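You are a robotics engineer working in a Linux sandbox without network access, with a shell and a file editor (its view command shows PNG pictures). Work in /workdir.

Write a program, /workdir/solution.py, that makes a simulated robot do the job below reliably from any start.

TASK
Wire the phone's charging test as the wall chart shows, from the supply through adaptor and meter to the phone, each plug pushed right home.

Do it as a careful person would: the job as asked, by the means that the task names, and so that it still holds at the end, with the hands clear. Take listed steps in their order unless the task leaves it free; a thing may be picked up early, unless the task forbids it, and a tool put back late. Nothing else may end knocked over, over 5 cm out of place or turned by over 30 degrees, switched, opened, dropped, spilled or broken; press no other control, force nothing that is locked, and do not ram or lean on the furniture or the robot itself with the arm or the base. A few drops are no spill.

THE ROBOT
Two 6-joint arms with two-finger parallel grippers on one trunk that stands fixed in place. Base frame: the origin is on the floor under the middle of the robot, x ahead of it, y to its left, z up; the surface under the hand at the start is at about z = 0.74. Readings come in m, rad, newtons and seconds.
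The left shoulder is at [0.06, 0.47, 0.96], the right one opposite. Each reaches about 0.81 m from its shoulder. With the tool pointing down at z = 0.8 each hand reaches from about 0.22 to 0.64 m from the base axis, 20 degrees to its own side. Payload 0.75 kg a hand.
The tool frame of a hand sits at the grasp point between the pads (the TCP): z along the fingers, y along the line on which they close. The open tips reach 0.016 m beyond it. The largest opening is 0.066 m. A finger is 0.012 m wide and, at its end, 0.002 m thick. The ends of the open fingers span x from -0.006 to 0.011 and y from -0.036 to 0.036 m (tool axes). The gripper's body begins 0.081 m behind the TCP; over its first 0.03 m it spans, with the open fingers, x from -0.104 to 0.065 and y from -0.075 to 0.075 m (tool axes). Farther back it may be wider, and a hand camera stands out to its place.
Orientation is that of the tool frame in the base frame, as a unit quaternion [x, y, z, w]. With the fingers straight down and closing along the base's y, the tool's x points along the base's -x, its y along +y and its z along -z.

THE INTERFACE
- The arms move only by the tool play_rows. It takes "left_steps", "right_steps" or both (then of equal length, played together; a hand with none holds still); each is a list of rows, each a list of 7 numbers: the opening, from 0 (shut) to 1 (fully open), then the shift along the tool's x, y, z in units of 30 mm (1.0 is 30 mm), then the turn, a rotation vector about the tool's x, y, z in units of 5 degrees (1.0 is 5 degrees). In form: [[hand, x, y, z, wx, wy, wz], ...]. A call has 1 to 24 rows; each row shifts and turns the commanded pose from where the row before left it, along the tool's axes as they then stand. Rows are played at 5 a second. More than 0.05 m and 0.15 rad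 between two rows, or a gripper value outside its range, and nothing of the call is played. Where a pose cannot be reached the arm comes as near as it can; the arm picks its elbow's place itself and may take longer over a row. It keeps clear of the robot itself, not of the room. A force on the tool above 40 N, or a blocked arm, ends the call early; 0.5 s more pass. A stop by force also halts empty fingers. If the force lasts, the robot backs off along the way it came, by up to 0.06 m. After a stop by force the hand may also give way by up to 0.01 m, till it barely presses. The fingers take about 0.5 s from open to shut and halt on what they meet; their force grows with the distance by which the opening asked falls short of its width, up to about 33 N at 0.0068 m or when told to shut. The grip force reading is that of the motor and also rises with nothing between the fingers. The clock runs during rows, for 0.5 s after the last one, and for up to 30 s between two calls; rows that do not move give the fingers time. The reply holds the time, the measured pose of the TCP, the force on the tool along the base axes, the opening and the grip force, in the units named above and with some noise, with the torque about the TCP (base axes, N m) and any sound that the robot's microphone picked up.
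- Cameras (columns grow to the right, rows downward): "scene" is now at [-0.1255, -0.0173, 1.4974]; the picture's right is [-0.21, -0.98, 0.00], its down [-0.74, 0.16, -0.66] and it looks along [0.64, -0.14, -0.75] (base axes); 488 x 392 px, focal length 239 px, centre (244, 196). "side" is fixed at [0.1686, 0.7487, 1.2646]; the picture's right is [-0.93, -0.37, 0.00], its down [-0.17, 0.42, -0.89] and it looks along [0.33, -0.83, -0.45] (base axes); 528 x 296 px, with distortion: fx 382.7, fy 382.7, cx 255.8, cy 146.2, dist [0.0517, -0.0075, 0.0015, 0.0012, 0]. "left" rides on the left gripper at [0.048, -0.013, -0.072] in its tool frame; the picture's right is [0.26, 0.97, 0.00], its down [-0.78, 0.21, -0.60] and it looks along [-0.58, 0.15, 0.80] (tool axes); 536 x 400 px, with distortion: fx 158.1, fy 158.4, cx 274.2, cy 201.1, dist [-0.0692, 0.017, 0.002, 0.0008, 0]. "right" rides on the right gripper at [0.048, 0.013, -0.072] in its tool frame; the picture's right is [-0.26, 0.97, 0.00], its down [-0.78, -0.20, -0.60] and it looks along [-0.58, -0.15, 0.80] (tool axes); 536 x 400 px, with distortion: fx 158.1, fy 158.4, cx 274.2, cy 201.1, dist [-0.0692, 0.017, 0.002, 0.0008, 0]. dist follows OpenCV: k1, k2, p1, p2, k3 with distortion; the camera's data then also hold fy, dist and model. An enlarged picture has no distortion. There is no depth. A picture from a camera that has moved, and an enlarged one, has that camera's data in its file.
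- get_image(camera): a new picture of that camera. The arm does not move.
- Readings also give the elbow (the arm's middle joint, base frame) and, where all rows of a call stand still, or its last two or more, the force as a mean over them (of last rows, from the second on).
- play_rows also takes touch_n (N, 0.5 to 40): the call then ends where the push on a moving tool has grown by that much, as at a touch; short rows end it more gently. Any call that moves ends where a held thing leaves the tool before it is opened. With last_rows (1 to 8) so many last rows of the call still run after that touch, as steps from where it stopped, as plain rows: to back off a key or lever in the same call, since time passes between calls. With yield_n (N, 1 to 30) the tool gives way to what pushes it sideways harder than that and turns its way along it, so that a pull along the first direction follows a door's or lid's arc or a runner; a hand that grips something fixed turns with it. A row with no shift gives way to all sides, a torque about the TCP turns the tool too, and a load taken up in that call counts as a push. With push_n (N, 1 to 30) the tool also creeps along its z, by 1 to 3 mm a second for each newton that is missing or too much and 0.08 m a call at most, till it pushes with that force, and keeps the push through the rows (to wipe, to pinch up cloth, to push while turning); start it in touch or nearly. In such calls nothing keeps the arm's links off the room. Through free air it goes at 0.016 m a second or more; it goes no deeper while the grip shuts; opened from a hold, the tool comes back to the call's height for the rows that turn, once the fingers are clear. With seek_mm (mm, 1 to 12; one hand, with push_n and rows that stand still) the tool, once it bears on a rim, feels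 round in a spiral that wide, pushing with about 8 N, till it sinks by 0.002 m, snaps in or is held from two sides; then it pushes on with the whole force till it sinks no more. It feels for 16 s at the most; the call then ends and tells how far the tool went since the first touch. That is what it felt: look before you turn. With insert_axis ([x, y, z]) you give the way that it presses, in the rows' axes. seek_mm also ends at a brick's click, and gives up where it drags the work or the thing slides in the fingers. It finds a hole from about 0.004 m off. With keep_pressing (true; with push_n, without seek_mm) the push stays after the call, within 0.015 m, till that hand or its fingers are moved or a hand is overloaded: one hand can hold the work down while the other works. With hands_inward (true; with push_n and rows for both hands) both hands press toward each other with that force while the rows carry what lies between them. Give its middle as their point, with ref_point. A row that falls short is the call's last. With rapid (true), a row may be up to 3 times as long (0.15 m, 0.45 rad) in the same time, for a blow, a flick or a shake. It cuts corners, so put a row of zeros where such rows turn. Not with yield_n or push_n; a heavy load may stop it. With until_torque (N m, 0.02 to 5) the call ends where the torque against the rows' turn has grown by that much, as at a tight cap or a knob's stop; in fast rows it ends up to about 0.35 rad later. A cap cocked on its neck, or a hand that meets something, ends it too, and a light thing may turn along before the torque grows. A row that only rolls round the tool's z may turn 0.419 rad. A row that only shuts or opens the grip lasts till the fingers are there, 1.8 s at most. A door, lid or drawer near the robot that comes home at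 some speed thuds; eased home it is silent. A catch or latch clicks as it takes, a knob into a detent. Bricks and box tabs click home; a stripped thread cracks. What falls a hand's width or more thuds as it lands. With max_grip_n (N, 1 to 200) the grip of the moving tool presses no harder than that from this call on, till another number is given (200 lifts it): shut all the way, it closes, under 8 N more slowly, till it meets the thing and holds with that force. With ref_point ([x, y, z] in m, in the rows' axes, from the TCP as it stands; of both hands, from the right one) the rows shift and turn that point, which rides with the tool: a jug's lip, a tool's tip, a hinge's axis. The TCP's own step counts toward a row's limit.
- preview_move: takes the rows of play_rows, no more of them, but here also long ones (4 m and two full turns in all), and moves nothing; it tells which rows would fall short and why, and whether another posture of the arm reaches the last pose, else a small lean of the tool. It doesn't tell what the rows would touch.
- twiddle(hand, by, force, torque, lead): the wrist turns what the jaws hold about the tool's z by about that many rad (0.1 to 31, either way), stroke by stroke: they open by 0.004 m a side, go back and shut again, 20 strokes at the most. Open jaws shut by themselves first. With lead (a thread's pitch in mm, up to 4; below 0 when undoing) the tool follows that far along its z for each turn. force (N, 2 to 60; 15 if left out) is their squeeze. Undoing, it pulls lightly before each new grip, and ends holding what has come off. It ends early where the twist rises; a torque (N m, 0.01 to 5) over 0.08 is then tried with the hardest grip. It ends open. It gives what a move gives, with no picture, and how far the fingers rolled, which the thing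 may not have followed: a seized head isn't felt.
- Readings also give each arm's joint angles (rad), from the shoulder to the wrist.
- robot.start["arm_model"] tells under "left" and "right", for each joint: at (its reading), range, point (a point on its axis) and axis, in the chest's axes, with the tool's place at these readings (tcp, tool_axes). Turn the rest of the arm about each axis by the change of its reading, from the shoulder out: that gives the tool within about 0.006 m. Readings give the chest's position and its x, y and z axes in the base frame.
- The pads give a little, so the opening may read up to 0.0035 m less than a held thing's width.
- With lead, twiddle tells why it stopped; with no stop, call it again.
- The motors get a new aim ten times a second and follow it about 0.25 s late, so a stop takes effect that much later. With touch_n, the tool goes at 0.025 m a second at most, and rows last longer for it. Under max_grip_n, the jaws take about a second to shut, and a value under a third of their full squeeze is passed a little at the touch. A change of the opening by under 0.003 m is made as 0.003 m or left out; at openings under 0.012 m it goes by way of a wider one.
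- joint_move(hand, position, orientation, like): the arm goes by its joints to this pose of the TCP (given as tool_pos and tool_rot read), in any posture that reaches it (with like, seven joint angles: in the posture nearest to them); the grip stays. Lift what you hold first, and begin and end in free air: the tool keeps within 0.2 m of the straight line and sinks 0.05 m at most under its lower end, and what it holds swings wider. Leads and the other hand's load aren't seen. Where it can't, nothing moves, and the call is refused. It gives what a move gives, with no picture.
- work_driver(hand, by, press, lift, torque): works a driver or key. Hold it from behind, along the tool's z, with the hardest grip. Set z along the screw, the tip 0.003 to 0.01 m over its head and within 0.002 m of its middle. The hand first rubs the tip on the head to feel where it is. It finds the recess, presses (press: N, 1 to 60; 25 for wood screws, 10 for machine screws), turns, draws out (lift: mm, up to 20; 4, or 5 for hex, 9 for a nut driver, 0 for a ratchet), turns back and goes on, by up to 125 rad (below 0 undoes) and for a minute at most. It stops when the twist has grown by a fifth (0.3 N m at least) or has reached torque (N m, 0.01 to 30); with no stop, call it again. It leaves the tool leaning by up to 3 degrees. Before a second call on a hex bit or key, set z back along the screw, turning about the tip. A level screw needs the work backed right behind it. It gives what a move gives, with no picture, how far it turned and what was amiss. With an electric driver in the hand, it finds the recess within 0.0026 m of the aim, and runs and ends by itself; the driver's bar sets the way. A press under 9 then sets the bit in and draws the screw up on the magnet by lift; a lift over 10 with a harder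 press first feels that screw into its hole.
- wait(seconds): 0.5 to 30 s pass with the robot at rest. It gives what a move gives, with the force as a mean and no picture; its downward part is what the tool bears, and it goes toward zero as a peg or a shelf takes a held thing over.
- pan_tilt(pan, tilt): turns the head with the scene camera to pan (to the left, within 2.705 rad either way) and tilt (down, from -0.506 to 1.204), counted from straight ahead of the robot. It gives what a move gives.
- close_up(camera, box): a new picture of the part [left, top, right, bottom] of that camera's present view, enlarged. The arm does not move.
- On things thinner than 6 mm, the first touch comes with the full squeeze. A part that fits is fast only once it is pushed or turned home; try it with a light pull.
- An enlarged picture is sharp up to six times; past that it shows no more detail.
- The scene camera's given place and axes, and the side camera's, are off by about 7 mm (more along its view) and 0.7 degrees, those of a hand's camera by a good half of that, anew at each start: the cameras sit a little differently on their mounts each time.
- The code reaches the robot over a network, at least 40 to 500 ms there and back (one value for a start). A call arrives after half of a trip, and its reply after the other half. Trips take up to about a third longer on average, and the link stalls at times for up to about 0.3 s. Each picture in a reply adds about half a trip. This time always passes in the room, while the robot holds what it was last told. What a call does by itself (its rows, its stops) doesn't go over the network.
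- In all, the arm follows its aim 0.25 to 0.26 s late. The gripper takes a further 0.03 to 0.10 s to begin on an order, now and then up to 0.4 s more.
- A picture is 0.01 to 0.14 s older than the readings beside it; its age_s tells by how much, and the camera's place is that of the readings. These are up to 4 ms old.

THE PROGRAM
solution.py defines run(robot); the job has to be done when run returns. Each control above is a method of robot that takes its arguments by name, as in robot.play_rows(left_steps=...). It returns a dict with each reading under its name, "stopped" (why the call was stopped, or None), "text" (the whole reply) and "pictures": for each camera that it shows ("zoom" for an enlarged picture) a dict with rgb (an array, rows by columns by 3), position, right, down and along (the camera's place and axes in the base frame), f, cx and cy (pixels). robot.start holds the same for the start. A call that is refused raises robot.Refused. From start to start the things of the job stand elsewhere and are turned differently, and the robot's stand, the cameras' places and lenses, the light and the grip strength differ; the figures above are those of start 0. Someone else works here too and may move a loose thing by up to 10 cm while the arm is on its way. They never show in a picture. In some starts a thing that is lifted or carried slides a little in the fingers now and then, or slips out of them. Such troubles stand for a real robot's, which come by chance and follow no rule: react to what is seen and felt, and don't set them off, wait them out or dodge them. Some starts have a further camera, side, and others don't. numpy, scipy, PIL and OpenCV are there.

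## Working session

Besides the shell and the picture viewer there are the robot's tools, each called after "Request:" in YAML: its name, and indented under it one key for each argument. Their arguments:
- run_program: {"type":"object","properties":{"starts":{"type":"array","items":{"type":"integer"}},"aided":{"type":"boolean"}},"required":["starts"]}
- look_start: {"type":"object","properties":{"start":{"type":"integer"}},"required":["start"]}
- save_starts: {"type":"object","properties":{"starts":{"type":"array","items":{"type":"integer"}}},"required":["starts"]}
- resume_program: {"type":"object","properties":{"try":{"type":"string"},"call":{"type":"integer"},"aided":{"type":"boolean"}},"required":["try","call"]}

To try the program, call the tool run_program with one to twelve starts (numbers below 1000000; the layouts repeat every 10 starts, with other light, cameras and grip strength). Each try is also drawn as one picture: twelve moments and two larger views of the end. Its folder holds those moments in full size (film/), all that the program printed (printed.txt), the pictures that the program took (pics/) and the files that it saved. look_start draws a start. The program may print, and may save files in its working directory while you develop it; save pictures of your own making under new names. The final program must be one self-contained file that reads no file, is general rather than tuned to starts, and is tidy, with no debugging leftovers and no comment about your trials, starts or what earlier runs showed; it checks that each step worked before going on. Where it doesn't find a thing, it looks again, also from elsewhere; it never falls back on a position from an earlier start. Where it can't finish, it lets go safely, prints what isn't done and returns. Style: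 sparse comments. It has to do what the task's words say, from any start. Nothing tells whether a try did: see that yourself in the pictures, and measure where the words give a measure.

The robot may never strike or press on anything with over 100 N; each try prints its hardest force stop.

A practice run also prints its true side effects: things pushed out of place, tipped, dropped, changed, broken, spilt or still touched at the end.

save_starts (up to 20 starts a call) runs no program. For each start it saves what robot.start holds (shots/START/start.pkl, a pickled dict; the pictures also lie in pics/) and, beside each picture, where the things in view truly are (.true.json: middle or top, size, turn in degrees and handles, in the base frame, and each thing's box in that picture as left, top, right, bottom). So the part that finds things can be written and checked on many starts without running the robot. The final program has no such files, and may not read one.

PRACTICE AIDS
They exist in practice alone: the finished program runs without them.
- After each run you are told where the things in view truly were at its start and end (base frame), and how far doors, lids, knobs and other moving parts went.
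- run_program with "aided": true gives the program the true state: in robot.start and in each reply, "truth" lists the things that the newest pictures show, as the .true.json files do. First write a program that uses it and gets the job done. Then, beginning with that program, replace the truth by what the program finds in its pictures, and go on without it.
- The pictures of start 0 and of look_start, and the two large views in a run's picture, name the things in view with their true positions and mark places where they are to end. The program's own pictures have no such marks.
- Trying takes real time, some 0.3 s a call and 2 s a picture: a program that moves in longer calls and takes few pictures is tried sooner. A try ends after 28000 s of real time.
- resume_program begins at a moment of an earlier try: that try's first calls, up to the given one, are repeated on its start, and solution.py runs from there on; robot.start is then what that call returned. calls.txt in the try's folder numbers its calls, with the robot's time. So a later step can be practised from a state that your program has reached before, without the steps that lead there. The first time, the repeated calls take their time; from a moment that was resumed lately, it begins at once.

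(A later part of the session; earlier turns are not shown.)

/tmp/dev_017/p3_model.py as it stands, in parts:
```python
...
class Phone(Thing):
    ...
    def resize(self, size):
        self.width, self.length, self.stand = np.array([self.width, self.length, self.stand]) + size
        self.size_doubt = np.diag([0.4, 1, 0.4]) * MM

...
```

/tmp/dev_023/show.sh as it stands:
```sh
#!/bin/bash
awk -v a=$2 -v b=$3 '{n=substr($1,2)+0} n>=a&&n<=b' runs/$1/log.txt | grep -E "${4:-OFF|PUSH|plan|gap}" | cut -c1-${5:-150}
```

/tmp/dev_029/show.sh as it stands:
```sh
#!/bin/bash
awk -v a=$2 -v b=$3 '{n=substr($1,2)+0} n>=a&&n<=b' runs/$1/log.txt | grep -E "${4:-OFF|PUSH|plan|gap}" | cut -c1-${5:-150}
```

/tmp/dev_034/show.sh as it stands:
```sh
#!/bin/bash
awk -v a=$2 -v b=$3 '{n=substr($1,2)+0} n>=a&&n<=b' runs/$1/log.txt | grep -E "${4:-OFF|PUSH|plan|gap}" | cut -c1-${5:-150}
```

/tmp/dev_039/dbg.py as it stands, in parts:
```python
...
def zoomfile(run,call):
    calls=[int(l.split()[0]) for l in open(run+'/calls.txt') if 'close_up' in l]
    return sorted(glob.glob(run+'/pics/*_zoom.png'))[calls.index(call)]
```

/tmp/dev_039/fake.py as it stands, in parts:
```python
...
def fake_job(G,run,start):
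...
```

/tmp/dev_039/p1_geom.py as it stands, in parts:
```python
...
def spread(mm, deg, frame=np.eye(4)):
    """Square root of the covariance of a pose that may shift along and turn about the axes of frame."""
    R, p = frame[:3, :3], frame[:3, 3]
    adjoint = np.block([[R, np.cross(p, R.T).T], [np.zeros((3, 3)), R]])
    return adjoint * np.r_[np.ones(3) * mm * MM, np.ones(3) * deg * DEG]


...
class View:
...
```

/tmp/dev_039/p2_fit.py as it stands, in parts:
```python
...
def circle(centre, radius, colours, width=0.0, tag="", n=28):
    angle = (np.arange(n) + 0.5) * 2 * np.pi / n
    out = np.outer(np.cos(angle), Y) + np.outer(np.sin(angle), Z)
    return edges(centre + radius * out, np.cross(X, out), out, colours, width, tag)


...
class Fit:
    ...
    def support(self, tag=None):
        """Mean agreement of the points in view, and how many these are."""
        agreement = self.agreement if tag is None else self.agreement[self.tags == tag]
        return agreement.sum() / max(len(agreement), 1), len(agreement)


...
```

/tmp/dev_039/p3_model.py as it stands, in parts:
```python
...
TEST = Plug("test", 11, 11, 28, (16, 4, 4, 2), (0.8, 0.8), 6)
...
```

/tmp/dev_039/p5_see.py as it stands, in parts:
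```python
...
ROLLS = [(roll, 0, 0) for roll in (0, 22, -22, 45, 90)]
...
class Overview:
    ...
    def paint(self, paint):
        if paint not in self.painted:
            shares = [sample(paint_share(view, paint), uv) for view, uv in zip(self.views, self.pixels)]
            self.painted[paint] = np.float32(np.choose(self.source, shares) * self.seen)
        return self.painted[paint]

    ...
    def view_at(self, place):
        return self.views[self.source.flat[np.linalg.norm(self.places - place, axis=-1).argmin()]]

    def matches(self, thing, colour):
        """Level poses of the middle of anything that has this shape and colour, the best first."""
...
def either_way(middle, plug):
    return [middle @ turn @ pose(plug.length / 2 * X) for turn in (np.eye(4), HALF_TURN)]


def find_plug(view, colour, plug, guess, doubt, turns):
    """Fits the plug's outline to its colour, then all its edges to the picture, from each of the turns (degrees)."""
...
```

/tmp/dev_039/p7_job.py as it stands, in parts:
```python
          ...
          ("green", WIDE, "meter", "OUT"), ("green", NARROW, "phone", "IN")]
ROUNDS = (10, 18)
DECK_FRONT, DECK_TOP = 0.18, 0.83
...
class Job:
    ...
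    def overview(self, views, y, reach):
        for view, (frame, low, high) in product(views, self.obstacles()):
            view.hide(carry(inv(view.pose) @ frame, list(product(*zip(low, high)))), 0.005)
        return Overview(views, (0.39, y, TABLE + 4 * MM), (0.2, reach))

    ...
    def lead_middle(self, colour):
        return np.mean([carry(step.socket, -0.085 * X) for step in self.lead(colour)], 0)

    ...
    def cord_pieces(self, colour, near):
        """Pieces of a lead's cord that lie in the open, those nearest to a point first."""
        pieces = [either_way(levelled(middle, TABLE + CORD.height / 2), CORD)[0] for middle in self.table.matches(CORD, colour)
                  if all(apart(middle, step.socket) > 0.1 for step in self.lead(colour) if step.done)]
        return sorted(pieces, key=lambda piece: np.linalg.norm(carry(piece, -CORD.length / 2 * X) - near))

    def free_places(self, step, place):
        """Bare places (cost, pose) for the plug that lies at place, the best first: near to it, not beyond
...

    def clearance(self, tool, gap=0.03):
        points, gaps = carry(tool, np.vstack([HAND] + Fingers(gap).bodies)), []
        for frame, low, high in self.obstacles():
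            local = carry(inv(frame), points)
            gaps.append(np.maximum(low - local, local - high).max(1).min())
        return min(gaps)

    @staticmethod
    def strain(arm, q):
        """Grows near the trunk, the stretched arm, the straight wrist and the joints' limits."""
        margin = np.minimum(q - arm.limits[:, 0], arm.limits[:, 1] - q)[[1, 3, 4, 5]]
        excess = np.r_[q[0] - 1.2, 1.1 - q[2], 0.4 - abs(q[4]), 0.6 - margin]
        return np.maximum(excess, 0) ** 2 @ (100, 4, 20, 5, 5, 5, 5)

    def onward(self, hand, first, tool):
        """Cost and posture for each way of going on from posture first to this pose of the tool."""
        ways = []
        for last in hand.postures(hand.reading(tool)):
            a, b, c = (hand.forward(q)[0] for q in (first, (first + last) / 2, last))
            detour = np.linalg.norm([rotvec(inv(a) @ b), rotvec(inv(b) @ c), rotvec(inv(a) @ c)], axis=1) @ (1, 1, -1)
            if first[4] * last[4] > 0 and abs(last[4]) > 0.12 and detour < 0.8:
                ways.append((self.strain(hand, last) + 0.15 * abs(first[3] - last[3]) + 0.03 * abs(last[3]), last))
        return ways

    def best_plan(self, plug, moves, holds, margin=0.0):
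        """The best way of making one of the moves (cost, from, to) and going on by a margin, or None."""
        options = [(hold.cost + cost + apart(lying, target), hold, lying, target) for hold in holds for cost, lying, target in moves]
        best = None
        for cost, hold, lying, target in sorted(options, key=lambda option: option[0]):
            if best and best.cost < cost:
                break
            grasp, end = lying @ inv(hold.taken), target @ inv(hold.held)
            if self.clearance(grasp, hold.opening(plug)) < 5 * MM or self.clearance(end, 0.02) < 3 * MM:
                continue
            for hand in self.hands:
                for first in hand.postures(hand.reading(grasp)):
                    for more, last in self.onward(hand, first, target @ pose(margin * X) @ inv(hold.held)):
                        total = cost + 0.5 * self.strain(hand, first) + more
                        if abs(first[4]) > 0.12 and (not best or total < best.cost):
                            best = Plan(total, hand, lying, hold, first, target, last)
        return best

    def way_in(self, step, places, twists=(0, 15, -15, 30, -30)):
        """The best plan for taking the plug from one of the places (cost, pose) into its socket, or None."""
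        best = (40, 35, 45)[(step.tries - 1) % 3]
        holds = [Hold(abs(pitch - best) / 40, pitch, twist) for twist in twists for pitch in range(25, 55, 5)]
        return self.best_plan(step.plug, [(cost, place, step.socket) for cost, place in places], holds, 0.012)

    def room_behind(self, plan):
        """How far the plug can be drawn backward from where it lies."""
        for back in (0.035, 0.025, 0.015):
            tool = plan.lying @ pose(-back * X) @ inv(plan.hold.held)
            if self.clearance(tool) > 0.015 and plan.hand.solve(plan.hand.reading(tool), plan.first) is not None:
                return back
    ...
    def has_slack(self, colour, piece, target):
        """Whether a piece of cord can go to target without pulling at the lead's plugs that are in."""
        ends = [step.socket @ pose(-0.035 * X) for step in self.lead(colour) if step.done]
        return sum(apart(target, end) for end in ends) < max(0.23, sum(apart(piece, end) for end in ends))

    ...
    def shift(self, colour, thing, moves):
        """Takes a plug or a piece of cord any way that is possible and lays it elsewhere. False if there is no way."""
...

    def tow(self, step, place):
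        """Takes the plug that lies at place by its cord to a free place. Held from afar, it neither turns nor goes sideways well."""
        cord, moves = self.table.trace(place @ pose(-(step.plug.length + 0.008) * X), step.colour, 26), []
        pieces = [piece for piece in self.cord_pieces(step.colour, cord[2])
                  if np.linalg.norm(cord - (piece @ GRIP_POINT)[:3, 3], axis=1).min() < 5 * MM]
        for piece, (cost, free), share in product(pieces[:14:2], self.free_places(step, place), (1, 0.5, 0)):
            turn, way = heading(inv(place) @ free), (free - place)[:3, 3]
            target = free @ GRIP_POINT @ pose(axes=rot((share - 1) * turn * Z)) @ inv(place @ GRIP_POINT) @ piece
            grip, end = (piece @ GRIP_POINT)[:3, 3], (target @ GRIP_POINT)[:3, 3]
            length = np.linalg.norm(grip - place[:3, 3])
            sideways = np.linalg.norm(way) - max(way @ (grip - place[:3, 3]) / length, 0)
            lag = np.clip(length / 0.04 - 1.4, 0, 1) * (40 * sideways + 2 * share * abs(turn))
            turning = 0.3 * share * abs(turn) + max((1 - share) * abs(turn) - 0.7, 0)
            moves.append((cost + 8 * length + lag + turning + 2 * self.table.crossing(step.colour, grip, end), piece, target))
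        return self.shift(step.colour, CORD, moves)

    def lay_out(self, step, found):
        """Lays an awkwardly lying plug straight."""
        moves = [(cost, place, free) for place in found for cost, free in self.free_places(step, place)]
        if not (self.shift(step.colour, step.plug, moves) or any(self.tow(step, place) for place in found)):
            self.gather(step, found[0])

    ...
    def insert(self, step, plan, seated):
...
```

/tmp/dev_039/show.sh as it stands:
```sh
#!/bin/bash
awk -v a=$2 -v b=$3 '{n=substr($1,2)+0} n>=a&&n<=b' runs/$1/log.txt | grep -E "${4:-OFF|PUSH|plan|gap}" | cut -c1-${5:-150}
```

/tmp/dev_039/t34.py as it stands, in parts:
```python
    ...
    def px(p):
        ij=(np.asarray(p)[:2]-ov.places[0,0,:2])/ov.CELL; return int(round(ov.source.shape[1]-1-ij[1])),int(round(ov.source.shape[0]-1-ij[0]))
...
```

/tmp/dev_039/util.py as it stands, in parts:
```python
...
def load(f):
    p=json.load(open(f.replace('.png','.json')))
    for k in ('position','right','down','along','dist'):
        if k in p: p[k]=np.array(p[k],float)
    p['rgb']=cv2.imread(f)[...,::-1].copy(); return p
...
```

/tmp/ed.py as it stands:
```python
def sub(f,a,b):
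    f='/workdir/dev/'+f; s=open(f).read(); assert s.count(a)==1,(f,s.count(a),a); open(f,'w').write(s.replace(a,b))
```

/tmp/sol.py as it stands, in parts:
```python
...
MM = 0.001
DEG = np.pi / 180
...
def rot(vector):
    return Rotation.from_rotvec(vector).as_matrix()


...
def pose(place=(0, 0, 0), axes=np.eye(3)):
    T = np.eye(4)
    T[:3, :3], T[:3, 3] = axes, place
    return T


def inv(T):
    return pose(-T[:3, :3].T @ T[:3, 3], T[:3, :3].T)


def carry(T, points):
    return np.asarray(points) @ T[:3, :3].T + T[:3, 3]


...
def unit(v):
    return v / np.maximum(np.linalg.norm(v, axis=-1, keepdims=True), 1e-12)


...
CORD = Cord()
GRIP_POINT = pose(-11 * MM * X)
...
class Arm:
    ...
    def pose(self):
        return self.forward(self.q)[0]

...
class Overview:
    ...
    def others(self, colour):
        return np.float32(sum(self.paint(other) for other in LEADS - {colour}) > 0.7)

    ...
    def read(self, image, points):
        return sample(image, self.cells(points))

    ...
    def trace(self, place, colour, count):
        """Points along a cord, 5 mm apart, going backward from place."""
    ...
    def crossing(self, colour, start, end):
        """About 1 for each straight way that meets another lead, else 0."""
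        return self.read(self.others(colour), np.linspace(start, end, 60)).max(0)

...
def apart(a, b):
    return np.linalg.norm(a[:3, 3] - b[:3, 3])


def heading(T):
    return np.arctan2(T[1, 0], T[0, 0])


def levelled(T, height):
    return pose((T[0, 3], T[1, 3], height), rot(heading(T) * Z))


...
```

View /tmp/m.png

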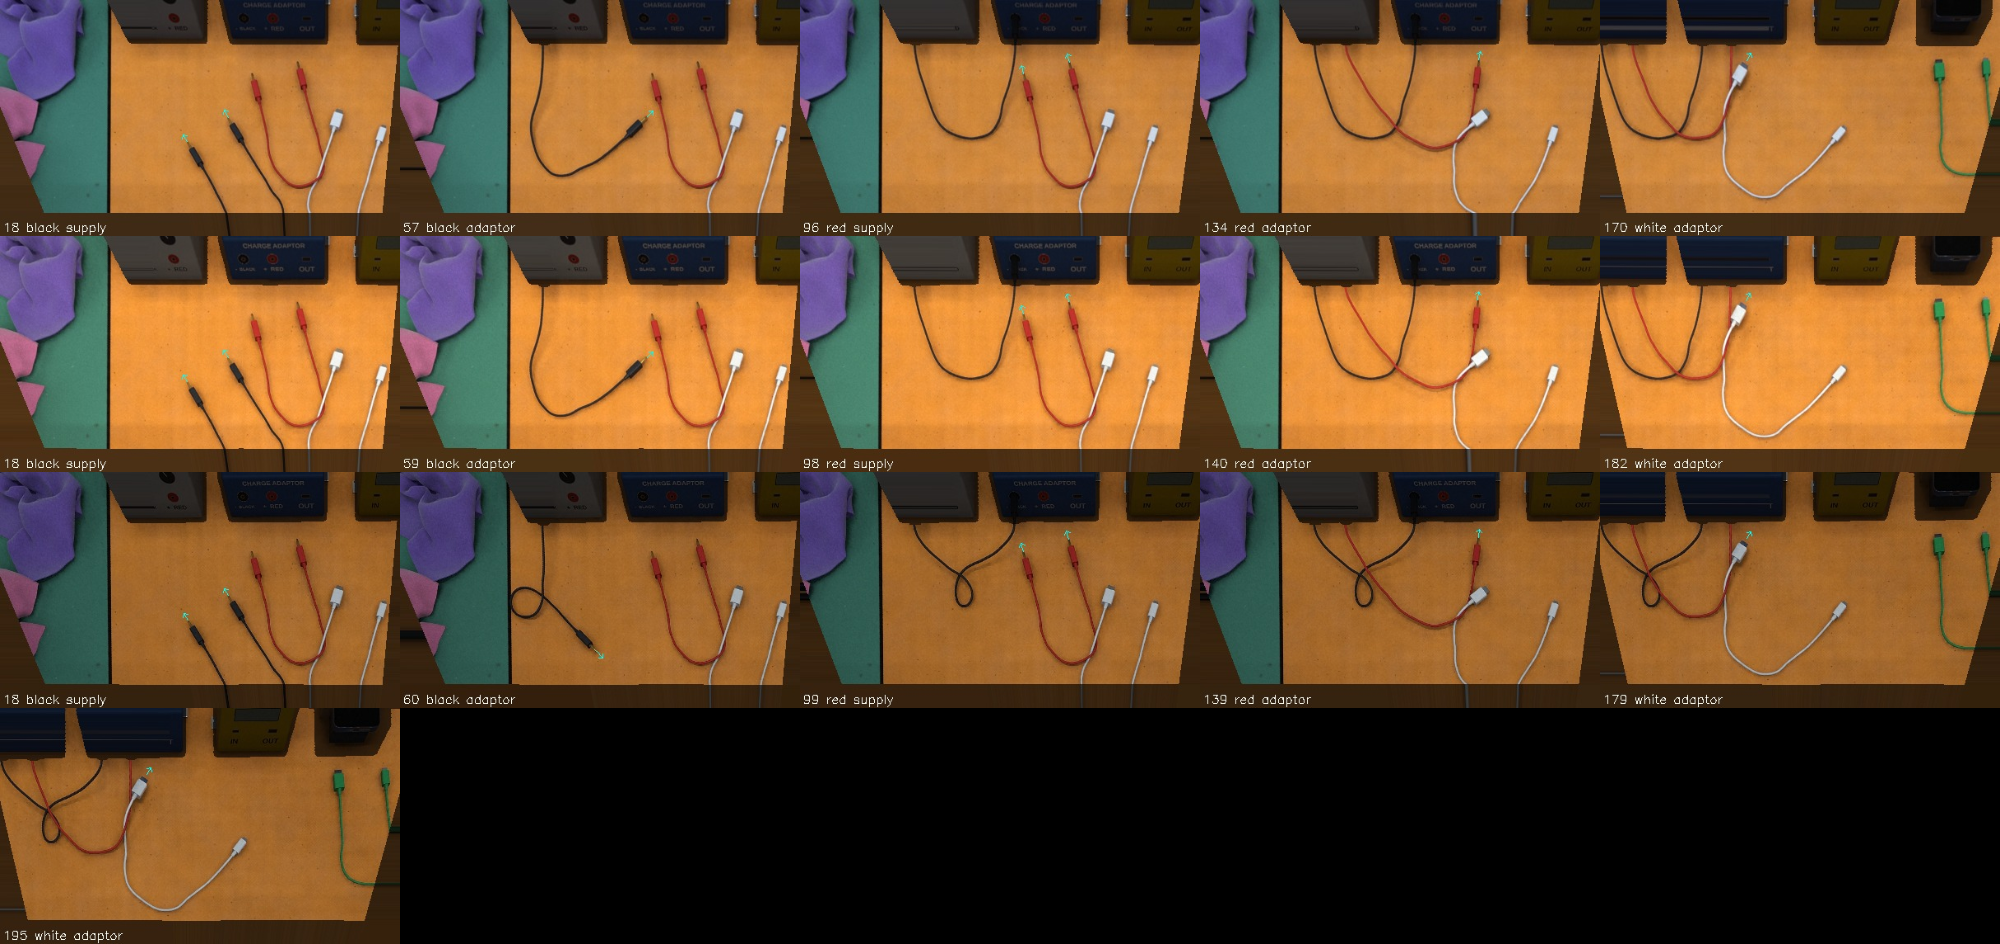

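```bash
cd /workdir && cat dev/t34.py; cat dev/fake.py | head -60; grep -n "def picture" -A14 dev/p9_dbg.py
```

```text
import sys,re; sys.path.insert(0,'/workdir/dev')
from fake import *
from multiprocessing import Pool
G=parts(1,2,3,4,5,6,7); G['sketch']=G['note']=G['picture']=lambda *a:None
src=open('/tmp/sol.py').read(); exec(compile(src+'\ndef sketch(*a): pass\ndef note(*a): pass\n','/tmp/sol.py','exec'),G); globals().update({k:v for k,v in G.items() if not k.startswith('__')})
def one(a):
    run,n,key=a; st=int(run.split('start')[1])%10
    job=fake_job(G,run,st)
    k=[i for i,s in enumerate(job.steps) if ' %s %s %s %s'%(s.colour,s.plug.kind,s.device.name,s.label)==key][0]
    for s in job.steps[:k]: s.done=True; s.short=0
    step=job.steps[k]; step.tries=1
    views=[View(load(zoomfile(run,n+j))) for j in (1,2)]
    y=job.lead_middle(step.colour)[1]; job.table=ov=job.overview(views,y,0.34)
    found=job.spot(step,ov,3)
    im=np.zeros(ov.source.shape+(3,),np.uint8)
    for j,(v,uv) in enumerate(zip(ov.views,ov.pixels)): im[ov.source==j]=sample(v.rgb,uv)[ov.source==j]
    im=np.ascontiguousarray(np.where(ov.seen[...,None],im,im//3)[::-1,::-1,::-1])
    def px(p):
        ij=(np.asarray(p)[:2]-ov.places[0,0,:2])/ov.CELL; return int(round(ov.source.shape[1]-1-ij[1])),int(round(ov.source.shape[0]-1-ij[0]))
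    def shift(colour,thing,moves):
        holds=[Hold(abs(p)/80,p,0,f) for p in (0,20,-20,35) for f in (0,180)]
        plan=job.best_plan(thing,[m for m in moves if job.has_slack(colour,*m[1:])],holds)
        if plan:
            cv2.arrowedLine(im,px(carry(plan.lying,-0.011*X)),px(carry(plan.target,-0.011*X)),(255,0,0),2)
            T=plan.target@inv(plan.lying)@place; cv2.line(im,px(carry(T,0.01*X)),px(carry(T,-0.028*X)),(255,0,255),3)
    job.shift=shift
    if found:
        place=max(found,key=lambda p:max(ov.beside(step.plug,p,c) for c in ('black','red','white','green') if c!=step.colour))
        for r,(c,f) in enumerate(job.free_places(step,place)): cv2.putText(im,'%.1f'%c,tuple(np.add(px(f[:3,3]),(-9,4)).tolist()),0,0.33,(255,255,255) if r else (0,255,0),1)
        job.tow(step,place)
    cv2.putText(im,'%s %d %s'%(run[5:8]+run[14:],n,key),(3,280),0,0.5,(255,255,255))
    c=px(found[0][:3,3])[0] if found else 200; c=min(max(c-200,0),im.shape[1]-400)
    cv2.putText(im,'%s %d'%(run[5:8]+run[14:],n),(c+3,15),0,0.5,(255,255,255))
    return im[:,c:c+400]
jobs=[]
for run in sorted(sum([glob.glob(x) for x in sys.argv[1:]],[])):
    L=open(run+'/log.txt').read().split('\n'); got=0
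    for i,l in enumerate(L):
        if '=====' in l and 'check' not in l: key=l.split('=====')[1]; n=int(l[1:l.index(']')])
        if 'in the way' in l and got<2: jobs.append((run,n,key)); got+=1
with Pool(2) as p: R=p.map(one,jobs[:20],1)
mont(R,'/tmp/m.png',4,(400,286))
import sys,re; sys.path.insert(0,'/workdir/dev')
from dbg import *
def fake_job(G,run,start):
    class R: pass
    r=R(); r.start=pickle.load(open('/workdir/shots/%d/start.pkl'%start,'rb'))
    job=G['Job'](r)
    for l in open(run+'/log.txt').read().split('\n')[:8]:
        w=l.split()
        if len(w)>2 and w[2] in job.devices:
            p=np.array(re.findall(r'\[([^\]]*)\]',l)[1].split(),float)
            job.devices[w[2]].pose=G['pose']((p[0],p[1],0.74))
    return job
41:def picture(job, step, found):
42-    ov = job.table
43-    im = np.zeros(ov.source.shape + (3,), np.uint8)
44-    for k, (v, uv) in enumerate(zip(ov.views, ov.pixels)):
45-        im[ov.source == k] = sample(v.rgb, uv)[ov.source == k]
46-    im = np.ascontiguousarray(np.where(ov.seen[..., None], im, im // 3)[::-1, ::-1, ::-1])
47-
48-    def px(p):
49-        ij = (np.asarray(p)[:2] - ov.places[0, 0, :2]) / ov.CELL
50-        return int(round(ov.source.shape[1] - 1 - ij[1])), int(round(ov.source.shape[0] - 1 - ij[0]))
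51-    for T in found:
52-        cv2.arrowedLine(im, px(carry(T, 0.016 * X)), px(carry(T, 0.03 * X)), (255, 255, 0), 1, tipLength=0.5)
53-    cv2.putText(im, "%d %s %s" % (_S["n"], step.colour, step.device.name), (3, 280), 0, 0.5, (255, 255, 255))
54-    cv2.imwrite("t%04d.jpg" % _S["n"], im, [cv2.IMWRITE_JPEG_QUALITY, 92])
55-
```

```bash
cd /workdir && python3 - <<'E'
exec(open('/tmp/ed.py').read())
s=open('dev/p7_job.py').read()
a=s.index('    def tow(self, step, place):'); b=s.index('    def lay_out(')
new='''    @staticmethod
    def towing(place, piece, frees):
        """Targets (cost, pose) for a piece of cord that bring its plug from place to one of the free places.
        Held from afar, a plug neither turns nor goes sideways well."""
        cord = (piece @ GRIP_POINT - place)[:3, 3]
        for (cost, free), share in product(frees, (1, 0.5, 0)):
            turn, way = heading(inv(place) @ free), (free - place)[:3, 3]
            sideways = np.linalg.norm(way) - max(way @ unit(cord), 0)
            lag = np.clip(np.linalg.norm(cord) / 0.04 - 1.4, 0, 1) * (40 * sideways + 2 * share * abs(turn))
            turning = 0.3 * share * abs(turn) + max((1 - share) * abs(turn) - 0.7, 0)
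            yield cost + lag + turning, free @ GRIP_POINT @ pose(axes=rot((share - 1) * turn * Z)) @ inv(place @ GRIP_POINT) @ piece

    def drawing_out(self, colour, piece, knot, length):
        """Targets (cost, pose) for a piece of cord that draw this length of it past a knot."""
        for yaw in np.arange(-60, 61, 15) * DEG:
            onward = levelled(pose(knot, rot(yaw * Z)), piece[2, 3])
            target = onward @ pose(-(apart(onward, piece) + length) * X)
            crossed = self.table.crossing(colour, carry(onward, -0.025 * X), target[:3, 3])
            yield 0.7 * abs(yaw) + 0.5 * abs(heading(inv(piece) @ target)) + 2 * crossed + 100 * max(0.25 - target[0, 3], 0), target

    def tow(self, step, place):
        """Takes the plug that lies at place by its cord to a free place, or right out from a cord that its own meets."""
        plug, frees, moves = step.plug, self.free_places(step, place), []
        cord = self.table.trace(place @ pose(-(plug.length + 0.008) * X), step.colour, 28)
        met = np.flatnonzero(self.table.read(cv2.dilate(self.table.others(step.colour), np.ones((5, 5))), cord) > 0.5)
        pieces = [piece for piece in self.cord_pieces(step.colour, cord[2])
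                  if np.linalg.norm(cord - (piece @ GRIP_POINT)[:3, 3], axis=1).min() < 5 * MM]
        for piece in pieces[:14:2]:
            grip, targets = (piece @ GRIP_POINT)[:3, 3], self.towing(place, piece, frees)
            knots = met[met < np.linalg.norm(cord - grip, axis=1).argmin()]
            if len(knots):
                length = plug.pin + plug.length + 0.025 + 0.005 * knots[-1]
                targets = [(cost + 2, target) for cost, target in targets] + list(self.drawing_out(step.colour, piece, cord[knots[-1]], length))
            for cost, target in targets:
                crossed = self.table.crossing(step.colour, grip, (target @ GRIP_POINT)[:3, 3])
                moves.append((cost + 8 * np.linalg.norm(grip - place[:3, 3]) + 2 * crossed, piece, target))
        return self.shift(step.colour, CORD, moves)

'''
open('dev/p7_job.py','w').write(s[:a]+new+s[b:])
sub('p7_job.py','ROUNDS = (10, 18)','ROUNDS = (16, 24)')
E
dev/build.sh; grep -n "sol.py" dev/*.sh dev/dbg.py | head -3; cat dev/build.sh
```

```text
1902 solution.py
dev/dbg.py:9:    open('/tmp/sol.py','w').write(src)
dev/dbg.py:10:    exec(compile(src,'/tmp/sol.py','exec'),g)
#!/bin/bash
cd /workdir
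if [ "$1" = final ]; then cat dev/p[1-8]_*.py | grep -v '#dbg' > solution.py; else cat dev/p[1-9]_*.py > solution.py; fi
python3 -m py_compile solution.py && wc -l solution.py
```

```bash
cd /workdir && python3 - <<'E'
s=open('dev/t34.py').read()
old=s[s.index("        plan=job.best_plan("):s.index("    job.shift=shift")]
new='''        moves=[m for m in moves if job.has_slack(colour,*m[1:])]
        for col in ((255,0,0),(0,160,0)):
            plan=job.best_plan(thing,moves,holds)
            if plan:
                cv2.arrowedLine(im,px(carry(plan.lying,-0.011*X)),px(carry(plan.target,-0.011*X)),col,2)
                cv2.putText(im,'%.1f'%plan.cost,px(carry(plan.target,-0.021*X)),0,0.4,col,1)
                moves=[m for m in moves if apart(m[1],plan.lying)>0.02]
'''
open('dev/t34.py','w').write(s.replace(old,new).replace("got<2","got<int(os.environ.get('GOT',2))").replace("import sys,re;","import sys,re,os;"))
E
GOT=3 timeout 550 python3 dev/t34.py 'runs/040_start1[12]3' 'runs/039_start103' 'runs/040_start114' 'runs/040_start1[23]0' 'runs/040_start122' 'runs/039_start110' 'runs/039_start101'
```

```text
(no output)
```

View /tmp/m.png

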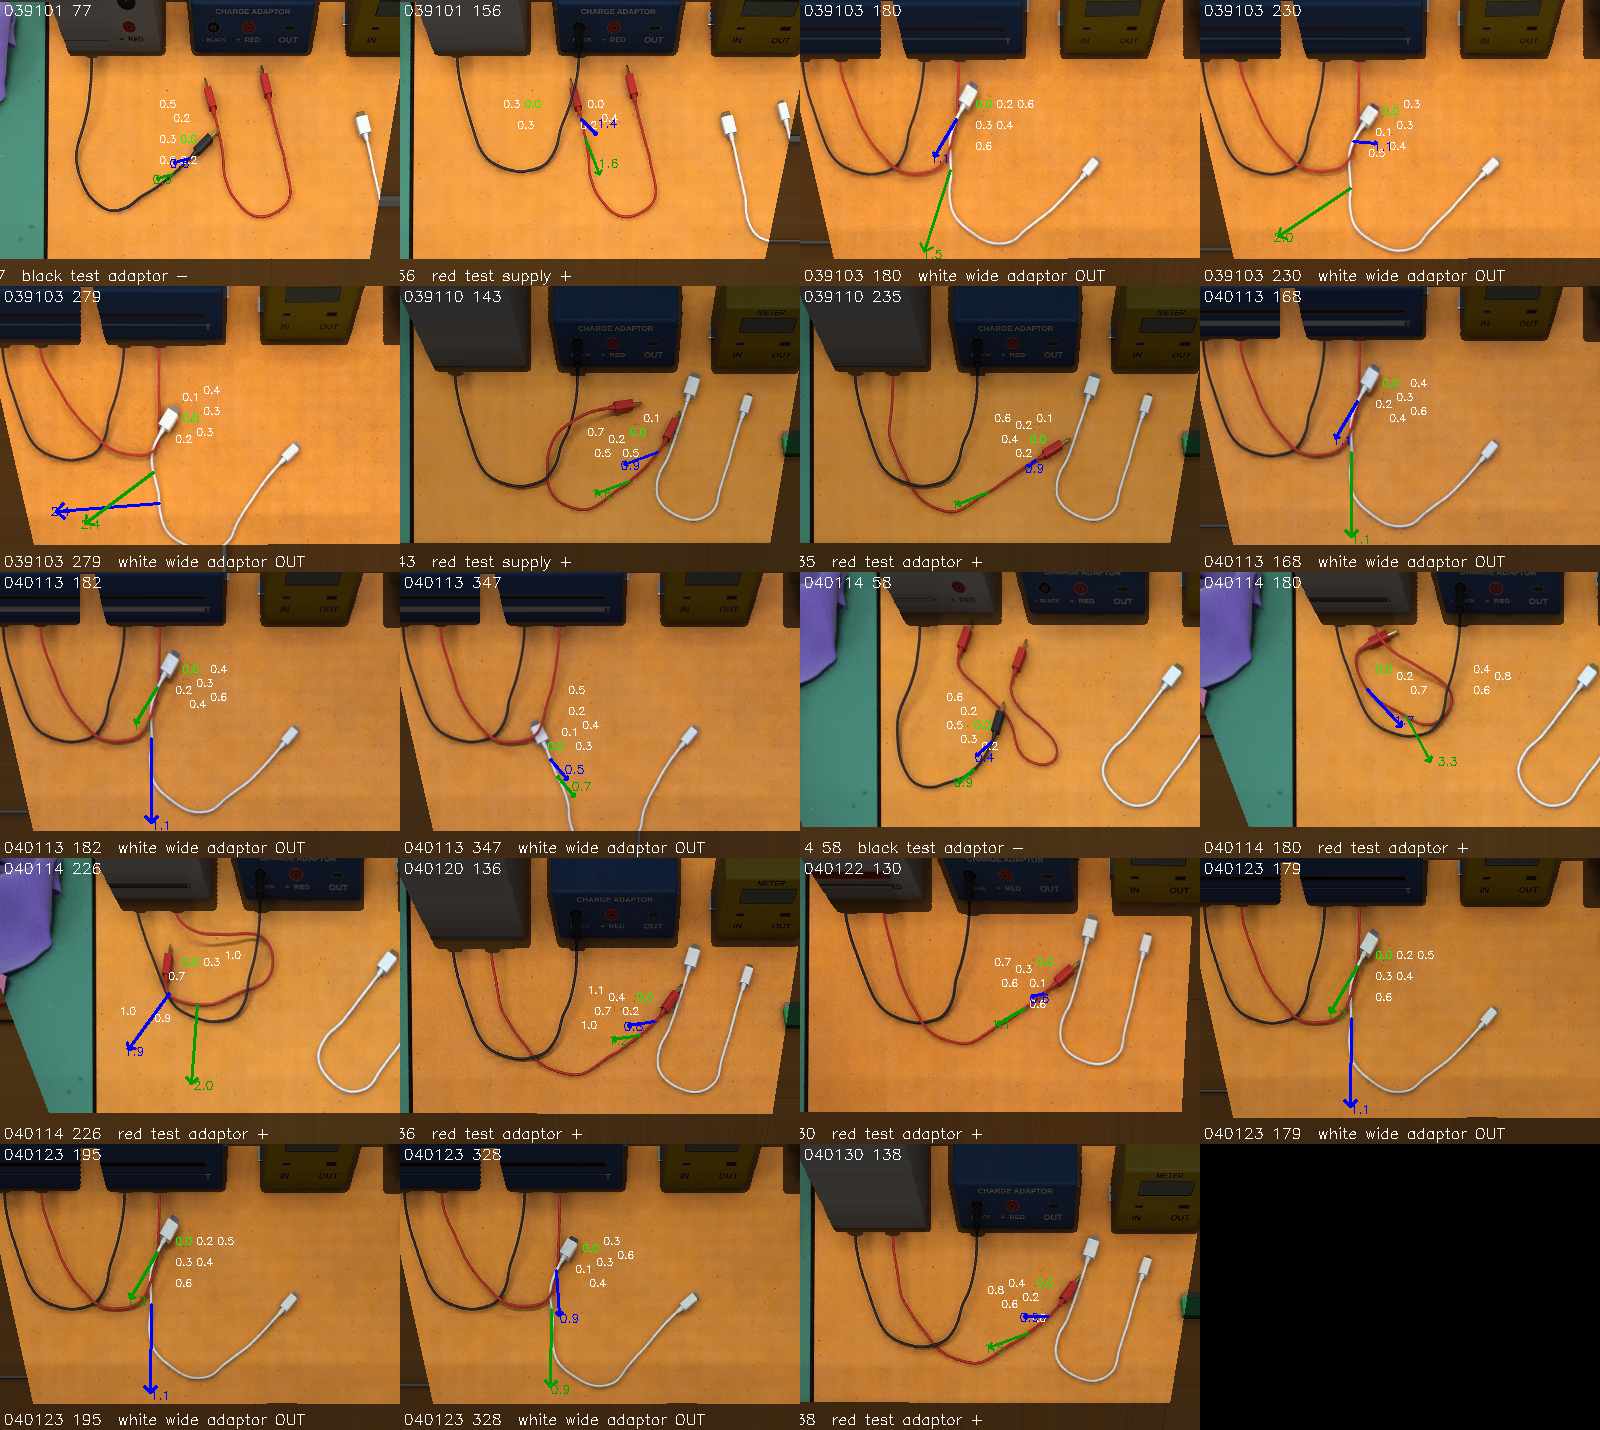

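```bash
cd /workdir && python3 - <<'E'
s=open('dev/p7_job.py').read()
a=s.index('    def drawing_out('); b=s.index('    def lay_out(')
new='''    def drawing_out(self, colour, piece, knot, length):
        """Targets (cost, pose) for a piece of cord that draw this length of it past a knot, or a share of that."""
        for yaw, share in product(np.arange(-45, 46, 15) * DEG, (1, 0.8, 0.6, 0.4)):
            onward = levelled(pose(knot, rot(yaw * Z)), piece[2, 3])
            target = onward @ pose(-(apart(onward, piece) + share * length) * X)
            crossed = self.table.crossing(colour, carry(onward, -0.025 * X), target[:3, 3])
            turning = abs(yaw) + 0.5 * abs(heading(inv(piece) @ target))
            yield 2 * (1 - share + crossed) + turning + 100 * max(0.245 - target[0, 3], 0), target

    def tow(self, step, place):
        """Takes the plug that lies at place by its cord to a free place, or right out from a cord that its own meets."""
        plug, frees, moves = step.plug, self.free_places(step, place), []
        cord = self.table.trace(place @ pose(-(plug.length + 0.008) * X), step.colour, 28)
        met = self.table.read(cv2.dilate(self.table.others(step.colour), np.ones((5, 5))), cord[:20]) > 0.5
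        knot = max(np.flatnonzero(met), default=len(cord))
        pieces = [piece for piece in self.cord_pieces(step.colour, cord[2])
                  if np.linalg.norm(cord - (piece @ GRIP_POINT)[:3, 3], axis=1).min() < 5 * MM]
        for piece in pieces[:14:2]:
            grip = (piece @ GRIP_POINT)[:3, 3]
            if np.linalg.norm(cord - grip, axis=1).argmin() > knot:
                targets = self.drawing_out(step.colour, piece, cord[knot], plug.pin + plug.length + 0.025 + 0.005 * knot)
            else:
                targets = self.towing(place, piece, frees)
            for cost, target in targets:
                crossed = self.table.crossing(step.colour, grip, (target @ GRIP_POINT)[:3, 3])
                moves.append((cost + 8 * np.linalg.norm(grip - place[:3, 3]) + 2 * crossed, piece, target))
        return self.shift(step.colour, CORD, moves)

'''
open('dev/p7_job.py','w').write(s[:a]+new+s[b:])
E
sed -i 's/for col in ((255,0,0),(0,160,0)):/for col in ((255,0,0),(0,160,0),(255,0,255)):/' dev/t34.py
dev/build.sh; GOT=3 timeout 550 python3 dev/t34.py 'runs/040_start1[12]3' 'runs/039_start103' 'runs/040_start114' 'runs/038_start50'
```

```text
1904 solution.py
```

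View /tmp/m.png

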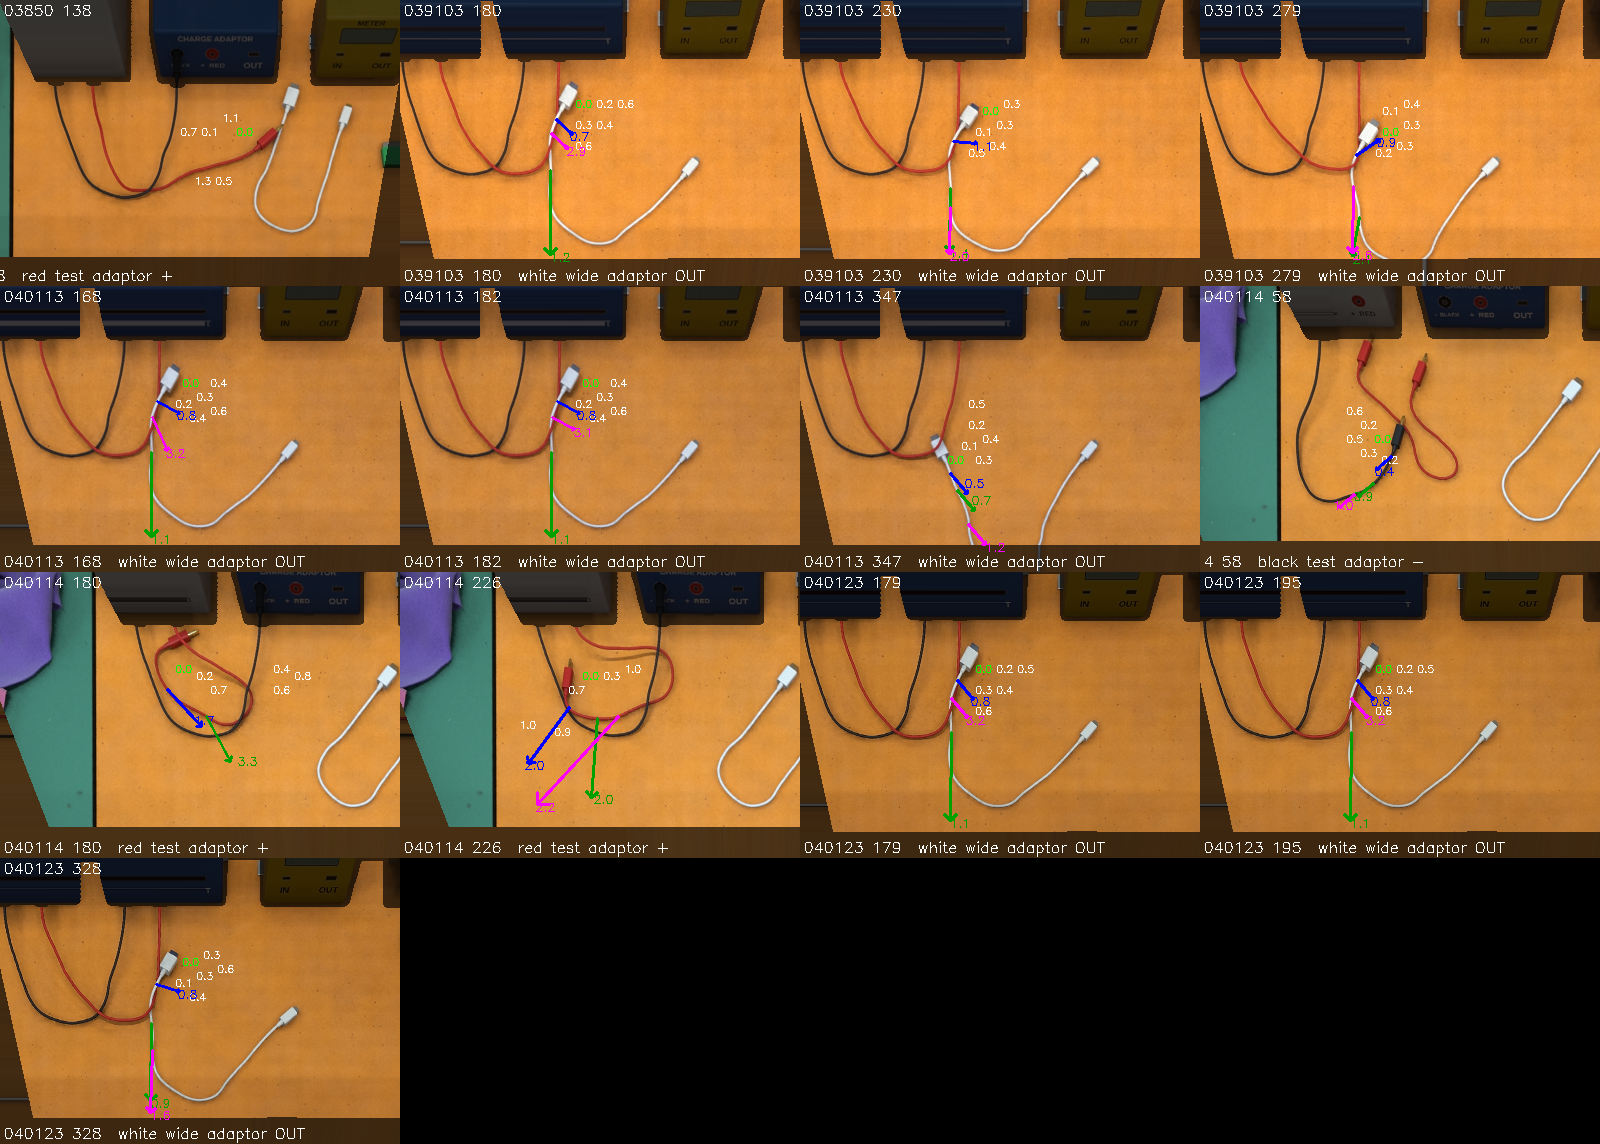

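```bash
cd /workdir && python3 - <<'E'
s=open('dev/t34.py').read()
s=s.replace("        job.tow(step,place)\n","""        job.tow(step,place)
        if os.environ.get('PIECES'):
            cord=ov.trace(place@pose(-(step.plug.length+0.008)*X),step.colour,28)
            for p in cord: cv2.circle(im,px(p),1,(0,0,0),-1)
            for p in job.cord_pieces(step.colour,cord[2]): cv2.circle(im,px((p@GRIP_POINT)[:3,3]),4,(255,255,0),1)
""")
open('dev/t34.py','w').write(s)
E
PIECES=1 GOT=1 timeout 550 python3 dev/t34.py 'runs/040_start1[12]3' 'runs/039_start103' 'runs/038_start50'; python3 -c "
import cv2
cv2.imwrite('/tmp/m.png',cv2.resize(cv2.imread('/tmp/m.png'),None,fx=1.25,fy=1.25))"
```

```text
(no output)
```

View /tmp/m.png

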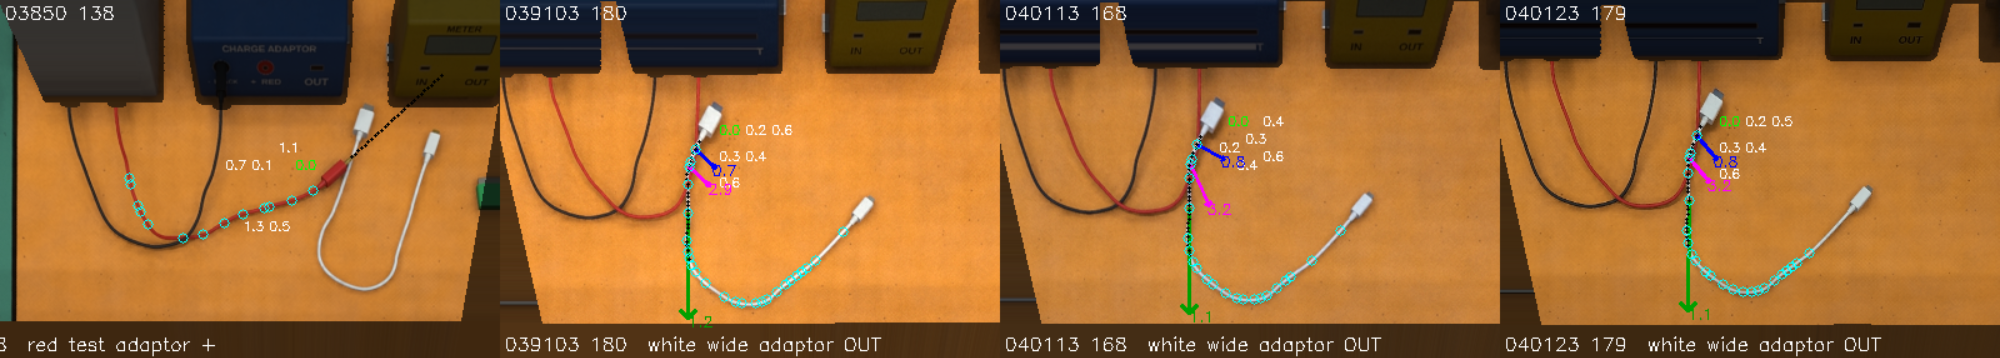

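```bash
cd /workdir && dev/show.sh 038_start50 138 175 'spot|plan|sight|SETBACK' 200 | sed -E 's/\[-?[0-9.]+( -?[0-9.]+){5}\] ?//g'; cat > /tmp/t40.py <<'E'
import sys,re,os; sys.path.insert(0,'/workdir/dev')
exec(open('/workdir/dev/t34.py').read().split('def one')[0])
run,n='runs/038_start50',138
job=fake_job(G,run,0)
for s in job.steps[:3]: s.done=True; s.short=0
step=job.steps[3]
views=[View(load(zoomfile(run,n+j))) for j in (1,2)]
ov=job.overview(views,job.lead_middle('red')[1],0.34)
doubt=spread((3,2,1),(3,3,8),GRIP_POINT)
for middle in ov.matches(TEST,'red')[:1]:
    print(middle[:3,3],heading(middle)/DEG)
    view=ov.view_at(middle[:3,3])
    for g in either_way(middle,TEST):
        f=find_plug(view,'red',TEST,inv(view.pose)@g,doubt,ROLLS); print(f.support(),f.support('sleeve'), ov.read(ov.paint('red'),ov.trace(g@pose(-0.036*X),'red',6)).mean())
E
python3 /tmp/t40.py
```

```text
[140] #77 spot (0.879 131) (1.15) 0.879 [0.385 -0.042 0.744] 132
[140] plan right shift-red-test 0.874 [-0.98 0.00 0.17] 0 [0.385 -0.042 0.745] 132 [0.406 -0.021 0.745] -0.4
[144] #78 sight (0.811 127) [-5.3 6.9 -8.2] [95.9 3.0 -3.3] []
[147] #79 sight (0.734 128) [-1.45 1.69 3.41] [90.5 0.3 -0.8] []
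[151] SETBACK the white cord is in the way
[154] #81 spot (0.873 131) (1.15) 0.873 [0.385 -0.042 0.744] 132
[154] plan right shift-white-cord 0.936 [1.00 -0.00 0.00] 0 [0.364 -0.057 0.742] -24 [0.346 -0.098 0.742] -24
[158] #82 sight (0.996 80) [17.4 3.3 1.3] [-0.0 0.0 7.2] [0.208]
[161] #83 sight (0.99 80) [-0.8 -0.2 -4.0] [-0.001 -0.090 0.183] [0.217]
[175] #85 spot (0.854 127) (1.14) 0.854 [0.418 -0.056 0.743] -64
[175] plan left 40/0 1 
[ 0.3958 -0.0527  0.744 ] -48.0
(np.float64(0.8600538351133296), 127) (np.float64(0.5660202979486343), 20) 0.9732857
(np.float64(0.8783487644526893), 131) (np.float64(0.9055379545742812), 13) 0.00013779064
```

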